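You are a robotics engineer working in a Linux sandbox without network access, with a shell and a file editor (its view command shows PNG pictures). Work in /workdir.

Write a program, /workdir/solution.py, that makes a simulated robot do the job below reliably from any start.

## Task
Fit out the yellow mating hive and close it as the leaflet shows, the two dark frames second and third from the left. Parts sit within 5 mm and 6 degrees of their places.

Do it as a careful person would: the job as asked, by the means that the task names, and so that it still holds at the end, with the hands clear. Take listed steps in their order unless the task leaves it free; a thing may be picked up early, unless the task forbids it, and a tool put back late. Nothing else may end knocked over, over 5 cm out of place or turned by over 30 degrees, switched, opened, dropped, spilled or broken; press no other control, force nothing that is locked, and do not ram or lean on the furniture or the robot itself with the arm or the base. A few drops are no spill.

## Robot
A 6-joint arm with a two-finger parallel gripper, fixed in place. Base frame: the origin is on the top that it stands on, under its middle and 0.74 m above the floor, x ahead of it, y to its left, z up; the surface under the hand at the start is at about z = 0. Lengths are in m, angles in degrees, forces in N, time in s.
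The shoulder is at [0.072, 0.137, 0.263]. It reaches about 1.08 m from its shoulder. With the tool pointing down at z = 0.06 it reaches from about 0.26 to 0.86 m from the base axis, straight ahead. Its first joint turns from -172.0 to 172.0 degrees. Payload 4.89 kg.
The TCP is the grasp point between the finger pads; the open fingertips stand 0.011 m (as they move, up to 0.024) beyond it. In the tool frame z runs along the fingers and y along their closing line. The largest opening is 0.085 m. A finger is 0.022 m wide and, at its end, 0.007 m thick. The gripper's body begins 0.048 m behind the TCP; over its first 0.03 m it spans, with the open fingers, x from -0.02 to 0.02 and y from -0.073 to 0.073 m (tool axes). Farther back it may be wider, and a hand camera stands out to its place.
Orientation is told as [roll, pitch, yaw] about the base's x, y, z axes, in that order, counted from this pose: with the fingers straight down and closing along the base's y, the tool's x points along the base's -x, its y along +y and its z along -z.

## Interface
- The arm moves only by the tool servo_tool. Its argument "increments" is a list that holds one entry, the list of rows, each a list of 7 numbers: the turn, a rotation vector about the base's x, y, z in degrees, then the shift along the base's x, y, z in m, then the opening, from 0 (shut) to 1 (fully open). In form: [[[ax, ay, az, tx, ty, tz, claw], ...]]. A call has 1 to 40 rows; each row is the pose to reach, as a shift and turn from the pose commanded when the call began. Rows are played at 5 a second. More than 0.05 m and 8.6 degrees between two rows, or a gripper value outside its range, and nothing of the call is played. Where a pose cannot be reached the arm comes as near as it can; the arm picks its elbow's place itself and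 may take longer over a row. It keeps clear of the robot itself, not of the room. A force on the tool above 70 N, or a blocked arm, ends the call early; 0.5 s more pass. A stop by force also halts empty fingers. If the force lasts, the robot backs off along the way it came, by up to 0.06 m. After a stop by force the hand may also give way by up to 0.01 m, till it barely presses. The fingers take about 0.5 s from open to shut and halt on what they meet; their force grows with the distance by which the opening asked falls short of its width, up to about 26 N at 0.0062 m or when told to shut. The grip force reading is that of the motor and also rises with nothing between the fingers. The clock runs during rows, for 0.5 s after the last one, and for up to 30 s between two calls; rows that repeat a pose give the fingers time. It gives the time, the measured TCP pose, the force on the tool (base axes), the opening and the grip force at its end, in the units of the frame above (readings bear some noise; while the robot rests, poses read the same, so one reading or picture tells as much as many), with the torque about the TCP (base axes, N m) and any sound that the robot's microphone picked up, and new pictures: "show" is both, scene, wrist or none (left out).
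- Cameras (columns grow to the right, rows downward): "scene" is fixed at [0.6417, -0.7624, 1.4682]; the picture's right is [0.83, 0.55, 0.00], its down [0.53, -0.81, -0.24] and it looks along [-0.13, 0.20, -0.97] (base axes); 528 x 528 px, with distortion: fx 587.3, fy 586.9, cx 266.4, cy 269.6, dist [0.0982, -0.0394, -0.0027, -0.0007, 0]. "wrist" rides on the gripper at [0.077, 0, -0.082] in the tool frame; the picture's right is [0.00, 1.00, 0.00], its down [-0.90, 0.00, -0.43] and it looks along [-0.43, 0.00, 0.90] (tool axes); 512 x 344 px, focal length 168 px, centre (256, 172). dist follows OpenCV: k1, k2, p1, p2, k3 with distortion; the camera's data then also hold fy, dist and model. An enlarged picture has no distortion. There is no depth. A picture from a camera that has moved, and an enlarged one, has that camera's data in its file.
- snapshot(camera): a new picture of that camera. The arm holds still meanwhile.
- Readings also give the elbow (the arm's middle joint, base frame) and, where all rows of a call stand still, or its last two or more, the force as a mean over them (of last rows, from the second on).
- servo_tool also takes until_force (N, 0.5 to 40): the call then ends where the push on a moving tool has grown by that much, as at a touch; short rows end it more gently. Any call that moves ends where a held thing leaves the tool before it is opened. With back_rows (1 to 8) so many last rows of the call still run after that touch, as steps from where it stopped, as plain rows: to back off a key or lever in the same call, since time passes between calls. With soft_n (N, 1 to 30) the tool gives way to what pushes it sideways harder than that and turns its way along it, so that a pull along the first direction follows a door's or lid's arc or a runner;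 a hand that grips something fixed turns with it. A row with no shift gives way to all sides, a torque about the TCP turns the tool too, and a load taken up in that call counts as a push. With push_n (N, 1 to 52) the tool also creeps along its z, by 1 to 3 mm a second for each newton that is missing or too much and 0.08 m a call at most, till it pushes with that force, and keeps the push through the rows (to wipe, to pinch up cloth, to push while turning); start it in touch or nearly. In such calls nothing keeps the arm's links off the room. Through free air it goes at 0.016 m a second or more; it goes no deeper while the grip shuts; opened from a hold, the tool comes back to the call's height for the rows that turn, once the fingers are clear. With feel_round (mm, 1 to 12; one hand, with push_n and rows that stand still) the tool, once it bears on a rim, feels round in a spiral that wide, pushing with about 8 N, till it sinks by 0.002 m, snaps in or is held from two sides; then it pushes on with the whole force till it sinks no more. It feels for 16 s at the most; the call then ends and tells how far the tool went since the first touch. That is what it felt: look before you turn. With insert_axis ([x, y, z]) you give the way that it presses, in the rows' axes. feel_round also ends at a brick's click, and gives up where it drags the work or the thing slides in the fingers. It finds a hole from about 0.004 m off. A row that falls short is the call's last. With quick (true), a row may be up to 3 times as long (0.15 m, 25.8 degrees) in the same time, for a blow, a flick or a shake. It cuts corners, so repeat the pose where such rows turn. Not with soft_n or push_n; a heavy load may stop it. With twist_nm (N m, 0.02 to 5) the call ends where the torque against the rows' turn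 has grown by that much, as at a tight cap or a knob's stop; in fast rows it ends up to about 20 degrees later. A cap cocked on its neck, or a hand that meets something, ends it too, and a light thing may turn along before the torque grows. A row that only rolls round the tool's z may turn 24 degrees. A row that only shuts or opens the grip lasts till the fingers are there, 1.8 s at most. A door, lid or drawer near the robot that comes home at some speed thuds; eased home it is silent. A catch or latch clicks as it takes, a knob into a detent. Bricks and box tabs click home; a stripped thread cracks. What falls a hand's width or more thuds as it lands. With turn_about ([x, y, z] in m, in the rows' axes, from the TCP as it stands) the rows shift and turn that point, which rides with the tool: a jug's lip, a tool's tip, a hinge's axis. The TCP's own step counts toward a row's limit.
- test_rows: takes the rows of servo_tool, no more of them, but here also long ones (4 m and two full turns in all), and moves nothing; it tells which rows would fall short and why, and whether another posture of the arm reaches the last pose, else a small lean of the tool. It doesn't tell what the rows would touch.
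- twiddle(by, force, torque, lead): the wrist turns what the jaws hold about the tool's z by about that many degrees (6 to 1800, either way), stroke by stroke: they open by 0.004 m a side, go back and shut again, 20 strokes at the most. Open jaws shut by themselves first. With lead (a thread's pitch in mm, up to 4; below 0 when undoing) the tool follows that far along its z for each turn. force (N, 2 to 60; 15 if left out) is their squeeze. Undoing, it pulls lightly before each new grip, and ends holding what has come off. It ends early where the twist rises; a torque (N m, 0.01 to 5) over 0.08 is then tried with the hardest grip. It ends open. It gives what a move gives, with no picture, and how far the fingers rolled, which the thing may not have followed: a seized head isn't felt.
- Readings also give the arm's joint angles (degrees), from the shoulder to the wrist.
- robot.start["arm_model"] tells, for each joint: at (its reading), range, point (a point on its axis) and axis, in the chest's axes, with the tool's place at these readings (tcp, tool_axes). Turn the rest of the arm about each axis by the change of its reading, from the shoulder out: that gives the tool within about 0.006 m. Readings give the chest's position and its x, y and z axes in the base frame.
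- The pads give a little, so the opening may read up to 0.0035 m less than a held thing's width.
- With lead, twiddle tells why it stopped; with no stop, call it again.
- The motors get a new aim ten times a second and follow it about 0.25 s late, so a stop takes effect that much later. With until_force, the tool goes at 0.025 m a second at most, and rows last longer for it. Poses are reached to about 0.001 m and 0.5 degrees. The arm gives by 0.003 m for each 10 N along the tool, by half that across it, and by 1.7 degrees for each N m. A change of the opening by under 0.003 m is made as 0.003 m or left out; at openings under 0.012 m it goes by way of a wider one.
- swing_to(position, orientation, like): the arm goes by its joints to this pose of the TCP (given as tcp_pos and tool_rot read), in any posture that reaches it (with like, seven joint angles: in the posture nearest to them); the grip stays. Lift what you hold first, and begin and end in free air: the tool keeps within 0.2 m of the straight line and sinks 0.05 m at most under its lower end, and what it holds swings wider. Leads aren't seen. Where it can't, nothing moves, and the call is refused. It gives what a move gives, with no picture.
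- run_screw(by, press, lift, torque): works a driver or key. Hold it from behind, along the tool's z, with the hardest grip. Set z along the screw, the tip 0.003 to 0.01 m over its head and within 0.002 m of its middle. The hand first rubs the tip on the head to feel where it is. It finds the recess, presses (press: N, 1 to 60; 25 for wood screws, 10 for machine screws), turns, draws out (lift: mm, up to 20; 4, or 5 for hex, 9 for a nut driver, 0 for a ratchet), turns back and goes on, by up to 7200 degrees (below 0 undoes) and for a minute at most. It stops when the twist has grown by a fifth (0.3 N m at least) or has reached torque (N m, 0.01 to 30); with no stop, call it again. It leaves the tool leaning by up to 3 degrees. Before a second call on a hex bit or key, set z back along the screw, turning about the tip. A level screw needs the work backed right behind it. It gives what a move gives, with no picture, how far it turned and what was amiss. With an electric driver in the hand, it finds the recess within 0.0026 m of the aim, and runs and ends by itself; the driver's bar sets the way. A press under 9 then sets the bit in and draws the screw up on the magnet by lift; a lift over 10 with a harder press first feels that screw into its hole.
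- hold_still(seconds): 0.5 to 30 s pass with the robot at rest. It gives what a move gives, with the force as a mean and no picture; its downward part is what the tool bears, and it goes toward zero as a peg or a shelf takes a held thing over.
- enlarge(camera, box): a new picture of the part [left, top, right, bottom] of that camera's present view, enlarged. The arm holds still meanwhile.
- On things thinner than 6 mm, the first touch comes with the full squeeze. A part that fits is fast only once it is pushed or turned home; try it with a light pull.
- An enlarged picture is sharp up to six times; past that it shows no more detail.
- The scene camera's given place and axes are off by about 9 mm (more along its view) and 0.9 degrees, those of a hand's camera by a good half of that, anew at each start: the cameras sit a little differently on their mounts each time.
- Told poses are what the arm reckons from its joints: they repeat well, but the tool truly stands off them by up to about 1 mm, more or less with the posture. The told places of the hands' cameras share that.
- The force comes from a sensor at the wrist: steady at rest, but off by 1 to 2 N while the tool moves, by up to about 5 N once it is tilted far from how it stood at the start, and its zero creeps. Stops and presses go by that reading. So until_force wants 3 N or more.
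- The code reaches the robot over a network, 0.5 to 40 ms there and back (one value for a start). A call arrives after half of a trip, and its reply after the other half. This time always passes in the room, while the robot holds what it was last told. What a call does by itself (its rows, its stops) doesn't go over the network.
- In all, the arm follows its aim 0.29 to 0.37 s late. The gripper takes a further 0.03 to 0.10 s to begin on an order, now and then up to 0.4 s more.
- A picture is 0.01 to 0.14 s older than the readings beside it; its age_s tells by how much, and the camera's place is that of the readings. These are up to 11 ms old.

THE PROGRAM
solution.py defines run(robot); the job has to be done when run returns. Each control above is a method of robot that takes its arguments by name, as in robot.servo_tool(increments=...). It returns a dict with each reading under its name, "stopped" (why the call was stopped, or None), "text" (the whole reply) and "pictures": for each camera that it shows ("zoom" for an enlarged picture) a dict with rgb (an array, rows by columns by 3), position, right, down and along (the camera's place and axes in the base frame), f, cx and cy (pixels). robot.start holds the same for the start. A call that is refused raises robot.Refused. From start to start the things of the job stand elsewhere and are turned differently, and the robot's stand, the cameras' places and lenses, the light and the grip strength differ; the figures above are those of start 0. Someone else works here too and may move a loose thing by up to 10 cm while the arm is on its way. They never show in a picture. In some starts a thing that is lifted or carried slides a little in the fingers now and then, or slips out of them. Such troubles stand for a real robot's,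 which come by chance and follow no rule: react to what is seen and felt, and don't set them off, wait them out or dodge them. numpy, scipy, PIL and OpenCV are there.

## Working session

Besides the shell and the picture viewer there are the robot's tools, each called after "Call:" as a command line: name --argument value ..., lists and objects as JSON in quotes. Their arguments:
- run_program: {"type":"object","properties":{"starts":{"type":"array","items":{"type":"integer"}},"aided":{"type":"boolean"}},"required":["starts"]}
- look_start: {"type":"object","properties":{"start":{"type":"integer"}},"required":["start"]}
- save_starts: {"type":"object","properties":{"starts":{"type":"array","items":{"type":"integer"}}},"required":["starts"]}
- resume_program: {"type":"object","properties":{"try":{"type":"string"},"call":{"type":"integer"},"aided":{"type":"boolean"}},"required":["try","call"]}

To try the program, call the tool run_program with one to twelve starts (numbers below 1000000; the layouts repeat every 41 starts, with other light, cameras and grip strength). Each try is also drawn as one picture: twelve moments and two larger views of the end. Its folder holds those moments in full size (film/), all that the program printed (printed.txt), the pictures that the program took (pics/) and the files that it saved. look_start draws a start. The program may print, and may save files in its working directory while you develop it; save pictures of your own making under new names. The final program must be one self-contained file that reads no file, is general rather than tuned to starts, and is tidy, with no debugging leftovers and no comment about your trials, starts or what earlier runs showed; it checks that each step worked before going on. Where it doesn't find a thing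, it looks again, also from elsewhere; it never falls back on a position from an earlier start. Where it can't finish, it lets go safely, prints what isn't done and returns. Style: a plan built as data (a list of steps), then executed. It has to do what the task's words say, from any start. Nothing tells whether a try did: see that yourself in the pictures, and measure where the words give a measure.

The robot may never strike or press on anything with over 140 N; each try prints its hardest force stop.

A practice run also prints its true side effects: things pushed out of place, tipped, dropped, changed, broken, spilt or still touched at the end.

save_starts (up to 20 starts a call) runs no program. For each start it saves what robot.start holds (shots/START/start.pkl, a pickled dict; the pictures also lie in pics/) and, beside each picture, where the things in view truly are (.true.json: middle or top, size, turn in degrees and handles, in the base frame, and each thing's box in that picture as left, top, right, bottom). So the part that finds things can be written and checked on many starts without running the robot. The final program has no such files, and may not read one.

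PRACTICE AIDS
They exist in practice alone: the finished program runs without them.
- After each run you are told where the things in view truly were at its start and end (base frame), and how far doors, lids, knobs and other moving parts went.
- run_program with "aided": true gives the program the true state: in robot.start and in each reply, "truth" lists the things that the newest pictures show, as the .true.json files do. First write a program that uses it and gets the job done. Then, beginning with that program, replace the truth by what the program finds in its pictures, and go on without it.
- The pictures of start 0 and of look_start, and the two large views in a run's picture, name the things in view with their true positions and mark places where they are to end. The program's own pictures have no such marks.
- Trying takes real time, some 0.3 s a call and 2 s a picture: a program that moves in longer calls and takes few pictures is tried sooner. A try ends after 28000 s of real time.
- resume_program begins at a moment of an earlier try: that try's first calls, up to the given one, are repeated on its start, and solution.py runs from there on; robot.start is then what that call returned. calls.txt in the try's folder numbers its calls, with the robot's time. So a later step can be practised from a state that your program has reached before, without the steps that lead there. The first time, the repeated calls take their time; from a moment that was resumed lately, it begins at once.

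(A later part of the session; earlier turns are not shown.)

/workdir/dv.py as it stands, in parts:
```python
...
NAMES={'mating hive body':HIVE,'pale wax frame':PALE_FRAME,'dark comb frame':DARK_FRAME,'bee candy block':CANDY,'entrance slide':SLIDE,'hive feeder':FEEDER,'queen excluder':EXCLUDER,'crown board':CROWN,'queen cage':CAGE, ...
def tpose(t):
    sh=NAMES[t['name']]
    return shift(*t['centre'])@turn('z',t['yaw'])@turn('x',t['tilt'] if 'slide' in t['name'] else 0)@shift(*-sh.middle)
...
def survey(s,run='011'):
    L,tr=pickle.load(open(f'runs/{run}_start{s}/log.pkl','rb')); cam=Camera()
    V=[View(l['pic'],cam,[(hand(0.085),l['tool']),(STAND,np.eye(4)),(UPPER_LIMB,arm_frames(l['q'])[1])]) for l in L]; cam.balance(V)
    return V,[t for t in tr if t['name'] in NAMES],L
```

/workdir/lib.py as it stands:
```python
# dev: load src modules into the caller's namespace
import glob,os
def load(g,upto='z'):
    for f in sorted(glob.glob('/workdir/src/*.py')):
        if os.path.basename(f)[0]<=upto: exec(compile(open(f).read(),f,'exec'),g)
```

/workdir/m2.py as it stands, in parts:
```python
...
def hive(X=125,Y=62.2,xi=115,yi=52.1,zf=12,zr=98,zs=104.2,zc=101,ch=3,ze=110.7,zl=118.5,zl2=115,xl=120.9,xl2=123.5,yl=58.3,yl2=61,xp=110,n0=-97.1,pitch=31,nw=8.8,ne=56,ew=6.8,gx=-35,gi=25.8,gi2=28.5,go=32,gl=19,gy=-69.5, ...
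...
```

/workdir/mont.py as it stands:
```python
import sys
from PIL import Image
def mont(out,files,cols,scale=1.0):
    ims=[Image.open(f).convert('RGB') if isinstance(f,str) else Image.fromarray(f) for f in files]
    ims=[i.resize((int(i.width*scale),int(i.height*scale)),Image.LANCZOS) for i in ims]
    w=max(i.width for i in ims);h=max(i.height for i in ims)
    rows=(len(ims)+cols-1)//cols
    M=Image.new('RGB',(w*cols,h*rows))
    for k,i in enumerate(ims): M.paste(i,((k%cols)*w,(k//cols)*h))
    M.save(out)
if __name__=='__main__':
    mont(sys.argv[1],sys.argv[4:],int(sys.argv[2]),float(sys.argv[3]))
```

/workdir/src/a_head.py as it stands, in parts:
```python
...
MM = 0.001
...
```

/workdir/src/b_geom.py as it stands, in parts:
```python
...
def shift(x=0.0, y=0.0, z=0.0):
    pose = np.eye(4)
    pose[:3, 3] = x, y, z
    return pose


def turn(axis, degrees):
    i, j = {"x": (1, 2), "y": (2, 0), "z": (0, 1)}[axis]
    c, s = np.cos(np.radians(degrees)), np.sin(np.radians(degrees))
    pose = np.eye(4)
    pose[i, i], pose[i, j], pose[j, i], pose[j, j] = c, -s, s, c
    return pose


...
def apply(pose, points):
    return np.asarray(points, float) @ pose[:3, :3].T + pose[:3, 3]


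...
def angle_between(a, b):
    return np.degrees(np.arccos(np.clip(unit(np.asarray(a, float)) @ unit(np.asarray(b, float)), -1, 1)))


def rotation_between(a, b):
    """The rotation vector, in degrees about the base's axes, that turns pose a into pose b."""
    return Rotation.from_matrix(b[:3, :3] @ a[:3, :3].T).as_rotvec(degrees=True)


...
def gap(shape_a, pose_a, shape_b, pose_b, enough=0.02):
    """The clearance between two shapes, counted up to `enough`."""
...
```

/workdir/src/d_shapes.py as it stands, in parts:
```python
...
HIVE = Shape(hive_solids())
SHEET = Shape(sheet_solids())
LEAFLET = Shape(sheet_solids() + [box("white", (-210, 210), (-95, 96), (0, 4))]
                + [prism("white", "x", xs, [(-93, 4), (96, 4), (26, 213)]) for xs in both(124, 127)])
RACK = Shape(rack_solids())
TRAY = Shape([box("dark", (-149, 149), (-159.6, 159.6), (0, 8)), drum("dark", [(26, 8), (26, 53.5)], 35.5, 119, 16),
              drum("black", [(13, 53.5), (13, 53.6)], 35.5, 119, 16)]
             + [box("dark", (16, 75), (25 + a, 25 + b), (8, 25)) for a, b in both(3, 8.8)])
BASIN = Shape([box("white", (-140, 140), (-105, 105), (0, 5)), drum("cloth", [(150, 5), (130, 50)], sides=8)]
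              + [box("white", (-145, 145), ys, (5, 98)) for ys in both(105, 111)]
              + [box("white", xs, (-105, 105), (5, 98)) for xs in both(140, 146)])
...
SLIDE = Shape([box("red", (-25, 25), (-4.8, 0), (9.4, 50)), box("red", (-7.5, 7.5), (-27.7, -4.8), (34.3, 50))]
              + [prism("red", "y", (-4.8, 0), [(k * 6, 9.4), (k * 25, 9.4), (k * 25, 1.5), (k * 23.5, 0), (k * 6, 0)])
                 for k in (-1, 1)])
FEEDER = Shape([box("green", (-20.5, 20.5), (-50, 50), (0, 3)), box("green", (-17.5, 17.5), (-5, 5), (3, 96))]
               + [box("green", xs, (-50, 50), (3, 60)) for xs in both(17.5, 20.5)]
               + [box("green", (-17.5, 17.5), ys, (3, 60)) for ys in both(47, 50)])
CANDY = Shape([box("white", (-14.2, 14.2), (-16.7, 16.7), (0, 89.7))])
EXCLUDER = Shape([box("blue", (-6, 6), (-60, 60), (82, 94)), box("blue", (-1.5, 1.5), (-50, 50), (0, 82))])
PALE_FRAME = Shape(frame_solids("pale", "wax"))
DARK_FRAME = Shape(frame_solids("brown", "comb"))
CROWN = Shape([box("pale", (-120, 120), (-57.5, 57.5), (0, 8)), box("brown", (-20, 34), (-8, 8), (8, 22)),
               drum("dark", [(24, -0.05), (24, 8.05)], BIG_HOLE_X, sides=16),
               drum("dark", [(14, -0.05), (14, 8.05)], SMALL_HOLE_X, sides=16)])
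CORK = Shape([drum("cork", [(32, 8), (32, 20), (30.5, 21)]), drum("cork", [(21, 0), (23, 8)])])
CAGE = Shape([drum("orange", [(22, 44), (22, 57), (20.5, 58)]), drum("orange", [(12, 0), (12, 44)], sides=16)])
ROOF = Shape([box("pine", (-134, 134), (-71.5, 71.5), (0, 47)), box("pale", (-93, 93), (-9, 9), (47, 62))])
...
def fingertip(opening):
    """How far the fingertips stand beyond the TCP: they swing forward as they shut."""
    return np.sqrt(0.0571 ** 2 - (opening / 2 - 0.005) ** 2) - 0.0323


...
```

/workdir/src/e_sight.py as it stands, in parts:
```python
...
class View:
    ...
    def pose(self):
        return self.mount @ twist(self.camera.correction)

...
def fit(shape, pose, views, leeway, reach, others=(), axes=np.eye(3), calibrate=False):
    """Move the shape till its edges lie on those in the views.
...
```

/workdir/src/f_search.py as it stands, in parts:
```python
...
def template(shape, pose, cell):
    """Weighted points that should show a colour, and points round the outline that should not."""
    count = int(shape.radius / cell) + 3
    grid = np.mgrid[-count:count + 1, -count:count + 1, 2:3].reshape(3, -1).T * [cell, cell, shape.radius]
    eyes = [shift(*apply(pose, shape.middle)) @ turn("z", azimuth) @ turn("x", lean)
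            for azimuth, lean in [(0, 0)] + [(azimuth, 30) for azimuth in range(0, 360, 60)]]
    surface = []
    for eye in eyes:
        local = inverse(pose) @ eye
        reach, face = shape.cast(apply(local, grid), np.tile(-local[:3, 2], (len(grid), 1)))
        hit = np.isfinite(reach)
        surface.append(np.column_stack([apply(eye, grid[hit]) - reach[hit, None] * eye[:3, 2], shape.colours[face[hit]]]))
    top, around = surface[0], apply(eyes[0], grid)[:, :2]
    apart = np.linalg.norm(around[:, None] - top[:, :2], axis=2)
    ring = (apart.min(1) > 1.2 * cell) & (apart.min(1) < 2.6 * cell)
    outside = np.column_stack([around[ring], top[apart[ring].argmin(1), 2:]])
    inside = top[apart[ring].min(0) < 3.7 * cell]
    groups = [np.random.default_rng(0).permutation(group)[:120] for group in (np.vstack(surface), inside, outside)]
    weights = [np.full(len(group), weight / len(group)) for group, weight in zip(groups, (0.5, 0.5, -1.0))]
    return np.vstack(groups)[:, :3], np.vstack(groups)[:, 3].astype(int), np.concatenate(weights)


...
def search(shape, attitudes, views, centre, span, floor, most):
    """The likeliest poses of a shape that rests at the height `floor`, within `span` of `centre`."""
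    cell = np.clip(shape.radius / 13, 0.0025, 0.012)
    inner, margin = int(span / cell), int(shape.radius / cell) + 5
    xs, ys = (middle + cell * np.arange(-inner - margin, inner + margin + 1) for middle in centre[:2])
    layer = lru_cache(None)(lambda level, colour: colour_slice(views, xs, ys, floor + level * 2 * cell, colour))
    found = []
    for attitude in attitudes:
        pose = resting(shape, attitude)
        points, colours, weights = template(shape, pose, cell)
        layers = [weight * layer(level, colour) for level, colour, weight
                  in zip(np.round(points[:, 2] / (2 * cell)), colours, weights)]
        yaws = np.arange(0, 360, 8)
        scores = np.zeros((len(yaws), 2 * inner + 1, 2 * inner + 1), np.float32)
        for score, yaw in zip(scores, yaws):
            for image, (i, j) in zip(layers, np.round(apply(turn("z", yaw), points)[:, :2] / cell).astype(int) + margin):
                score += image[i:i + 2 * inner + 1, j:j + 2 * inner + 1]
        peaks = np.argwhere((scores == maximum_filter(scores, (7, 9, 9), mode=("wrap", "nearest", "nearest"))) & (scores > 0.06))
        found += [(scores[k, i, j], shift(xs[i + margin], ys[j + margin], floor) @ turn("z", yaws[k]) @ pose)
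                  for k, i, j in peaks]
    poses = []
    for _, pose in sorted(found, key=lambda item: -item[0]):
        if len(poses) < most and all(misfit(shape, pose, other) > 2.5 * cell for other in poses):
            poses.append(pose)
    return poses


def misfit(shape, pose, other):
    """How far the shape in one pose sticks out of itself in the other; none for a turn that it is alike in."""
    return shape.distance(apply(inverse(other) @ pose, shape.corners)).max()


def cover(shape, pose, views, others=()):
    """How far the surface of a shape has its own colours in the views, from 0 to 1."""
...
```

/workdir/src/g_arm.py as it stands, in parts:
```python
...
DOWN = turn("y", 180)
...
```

```bash
cd /workdir && sed -i 's/(0.5, 0.5, -1.0)/(0.5, 0.5, -0.7)/; s/misfit(shape, pose, other) > 2.5 \* cell/misfit(shape, pose, other) > 1.7 * cell/' src/f_search.py && cat > src/i_things.py <<'E'


# ---------------------------------------------------------------- the things, and where to hold them

Grip = namedtuple("Grip", "pose width cost")
LEANS = (0, -12, 12, -22, 22, -32, 32)
ALL_ROUND = tuple(range(-180, 180, 15))


def grips(point, across, width, depths, leans=LEANS, cost=0.0, slant=0):
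    """Grips that close along the heading `across`, with the fingertips `depths` past the point (mm).

    The tool leans about its closing line; deep and upright grips cost least.
    """
    frame = shift(*np.multiply(point, MM)) @ turn("z", across - 90) @ turn("x", slant) @ DOWN
    return [Grip(frame @ turn("y", lean) @ shift(z=depth * MM - fingertip(width * MM)) @ turn("z", side), width * MM,
                 cost + 0.25 * rank + min(abs(lean), 60) / 40)
            for (rank, depth), lean, side in itertools.product(enumerate(depths), leans, (0, 180))]


def round_grips(top, width, depths):
    return [grip for across in range(0, 180, 15) for grip in grips((0, 0, top), across, width, depths)]


UPRIGHT = (np.eye(4),)
Kind = namedtuple("Kind", "shape count turns near floor attitudes grips", defaults=(0.004, UPRIGHT, ()))

# `turns`: in how many positions about its upright axis it is alike; `near`: the thing it is first looked for by.
KINDS = {
    "hive": Kind(HIVE, 1, 1, None, 0.0),
    "basin": Kind(BASIN, 1, 2, None, 0.0),
    "leaflet": Kind(LEAFLET, 1, 1, None, 0.0, grips=grips((0, 54.7, 264.6), 90, 3.3, (30,), (0, -20, 20), slant=-30)),
    "roof": Kind(ROOF, 1, 2, None, 0.008, grips=grips((0, 0, 62), 90, 18, (12, 9))),
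    "crown board": Kind(CROWN, 1, 1, None, 0.008, grips=grips((2, 0, 22), 90, 16, (11, 9, 7), LEANS + (-42, 42))
                        + grips((7, 0, 22), 0, 54, (11, 9, 7), LEANS + (-42, 42), cost=1.0)),
    "parts board": Kind(TRAY, 1, 1, "crown board", 0.0),
    "feeder": Kind(FEEDER, 1, 2, "parts board", 0.008, grips=grips((0, 0, 96), 90, 10, (22, 14))),
    "candy block": Kind(CANDY, 2, 2, "parts board", grips=grips((0, 0, 89.7), 0, 28.4, (20, 14, 10, 7))),
    "queen cage": Kind(CAGE, 1, 12, "parts board", grips=round_grips(58, 22, (12, 9))),
    "entrance slide": Kind(SLIDE, 1, 1, "parts board", attitudes=tuple(turn("x", tilt) for tilt in (0, 30, 55, -90, 180)),
                           grips=grips((0, -18, 43), 0, 15, (6, 3), tuple(range(-100, 101, 10)))
                           + grips((0, -2.4, 40), 0, 50, (7, 4), ALL_ROUND, cost=0.5)),
    "cork": Kind(CORK, 1, 12, "parts board", grips=round_grips(21, 32, (11, 8))),
    "excluder": Kind(EXCLUDER, 1, 2, "roof", 0.010, grips=grips((0, 0, 94), 0, 12, (11, 8))),
    "frame rack": Kind(RACK, 1, 1, "excluder", 0.0),
    "dark frame": Kind(DARK_FRAME, 2, 2, "frame rack", 0.016, grips=grips((0, 0, 88), 0, 16, (11, 8, 6))),
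    "pale frame": Kind(PALE_FRAME, 3, 2, "frame rack", 0.016, grips=grips((0, 0, 88), 0, 16, (11, 8, 6))),
}


class Thing:
    """One thing on the table. Its pose is None while it is not found; once seated it rides with the hive."""

    def __init__(self, name):
        self.name, self.kind, self.shape = name, KINDS[name], KINDS[name].shape
        self.pose, self.seat = None, None

    @property
    def middle(self):
        return apply(self.pose, self.shape.middle)

    def corners(self, margin=0.0):
        """The corners of a box round the thing."""
        return apply(self.pose, list(itertools.product(*zip(self.shape.low - margin, self.shape.high + margin))))

    def twins(self, pose):
        return [pose @ turn("z", 360 * k / self.kind.turns) for k in range(self.kind.turns)]

    def error(self, pose):
        """How far it is from a pose: a distance and an angle."""
        turned = min(np.linalg.norm(rotation_between(self.pose, twin)) for twin in self.twins(pose))
        angle = angle_between(self.pose[:3, 2], pose[:3, 2]) if self.kind.turns > 2 else turned
        return np.linalg.norm(self.middle - apply(pose, self.shape.middle)), angle
E
cat > t10.py <<'E'
from dv import *
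I=np.eye(4)
def ident(th,views,centre,span,known,n):
    sh=SHEET if th.shape is LEAFLET else th.shape
    C=search(sh,th.kind.attitudes,views,centre,span,th.kind.floor,n)
    r=np.clip(sh.radius/8,0.006,0.02); tilt=12 if len(th.kind.attitudes)>1 else 1
    M=[fit(sh,c,views,(r*1e3,r*1e3,3,tilt,tilt,8),r,known) for c in C]
    return [(m,cover(sh,m.pose,views,known),min([gap(sh,m.pose,*k) for k in known if k[0] is not TRAY and k[0] is not RACK]+[0.02])) for m in M]
for s in map(int,sys.argv[1:]):
    W,tr,L=survey(s); known=[]; P={}; print(s)
    for name,kind in KINDS.items():
        t0=time.time(); th=Thing(name); near=kind.near
        M=ident(th,W,(0.5,0) if near is None else P[near][:2,3],0.65 if near is None else 0.3,known,5+kind.count)
        M.sort(key=lambda m:-m[0].quality*min(1,m[1]/0.6)*(m[2]>-0.006))
        TP=[tpose(t) for t in tr if NAMES[t['name']] is kind.shape]
        print('  ',name,'%.1fs'%(time.time()-t0),' | '.join('%s q%d c%d n%d%s'%('%d'%min(misfit(kind.shape,m.pose,T)*1e3 for T in TP) if TP else '',m.quality*100,c*100,m.support,' X'*int(g<-0.006)) for m,c,g in M[:kind.count+2]))
        if not M: continue
        m=M[0][0]; P[name]=m.pose
        if name=='hive': fit(HIVE,m.pose,W,(20,20,.1,.1,.1,8),0.015,calibrate=True)
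        known+=[(kind.shape,m[0].pose) for m in M[:kind.count]]
E
python t10.py 18 13
```

```text
18
   hive 4.4s 5 q33 c70 n1951 | 37 q19 c63 n1650 | 45 q9 c49 n1753
   basin 1.6s  q36 c64 n365 |  q16 c66 n339 |  q13 c69 n315
   leaflet 1.6s 2 q50 c62 n487 | 101 q32 c58 n446 | 94 q22 c67 n350
   roof 1.3s 7 q46 c67 n435 | 134 q16 c29 n414 | 151 q13 c36 n389
   crown board 1.3s 5 q48 c78 n469 | 125 q17 c56 n382 | 297 q9 c57 n290
   parts board 1.2s  q51 c45 n395 |  q36 c43 n531 |  q33 c45 n442
   feeder 0.7s 5 q64 c82 n161
   candy block 1.4s 4 q86 c94 n80 | 2 q84 c92 n117 | 6 q51 c89 n87 | 273 q21 c92 n55
   queen cage 2.5s 4 q63 c88 n137 | 5 q63 c88 n136 | 144 q38 c32 n143
   entrance slide 6.3s 5 q70 c96 n68 | 3 q69 c96 n59 | 13 q65 c96 n39
   cork 2.1s 1 q64 c65 n101 | 291 q23 c35 n153 | 337 q16 c49 n178
   excluder 1.0s 5 q38 c31 n181 | 80 q13 c31 n144 X | 75 q14 c29 n143 X
   frame rack 1.8s  q52 c45 n440 |  q33 c34 n677 X |  q22 c37 n718 X
   dark frame 1.4s 4 q19 c38 n312 | 79 q9 c36 n348 | 23 q11 c31 n196 | 55 q7 c36 n302
   pale frame 1.5s 3 q53 c79 n270 | 4 q52 c71 n179 | 175 q31 c57 n71 | 200 q35 c47 n85 | 269 q24 c69 n143
13
   hive 3.7s 38 q26 c68 n1610 | 29 q13 c61 n1375 | 704 q8 c25 n955
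   basin 1.6s  q36 c65 n371 |  q13 c60 n332 |  q13 c47 n431
   leaflet 1.5s  q49 c55 n353 |  q33 c57 n357 |  q18 c70 n329
   roof 1.4s 2 q68 c78 n660 | 125 q21 c45 n635 | 126 q19 c44 n595
   crown board 1.2s 15 q42 c84 n405 | 125 q16 c56 n415 | 472 q17 c51 n277
   parts board 1.0s  q35 c35 n449 |  q31 c39 n437 |  q35 c34 n445
   feeder 1.0s 1 q56 c85 n181 | 57 q28 c53 n153 | 57 q24 c55 n151
   candy block 1.4s 2 q60 c93 n96 | 2 q60 c93 n117 | 7 q56 c93 n92 | 5 q49 c93 n89
   queen cage 2.5s 1 q53 c72 n143 | 42 q14 c37 n149 | 48 q15 c30 n199
   entrance slide 6.1s 3 q53 c90 n81 | 19 q40 c87 n50 | 13 q39 c84 n70
   cork 1.9s 2 q60 c62 n187 | 500 q21 c47 n69 | 479 q17 c51 n62
   excluder 0.9s 4 q53 c82 n144 | 98 q12 c22 n144 | 217 q2 c12 n157
   frame rack 2.0s  q47 c54 n468 |  q10 c75 n372 |  q10 c41 n563
   dark frame 1.2s 4 q36 c61 n182 | 5 q24 c61 n160 | 225 q6 c36 n139 | 293 q6 c31 n144
   pale frame 1.3s 5 q49 c86 n210 | 6 q44 c85 n212 | 8 q41 c77 n136 | 166 q18 c66 n70 | 189 q12 c64 n121
```

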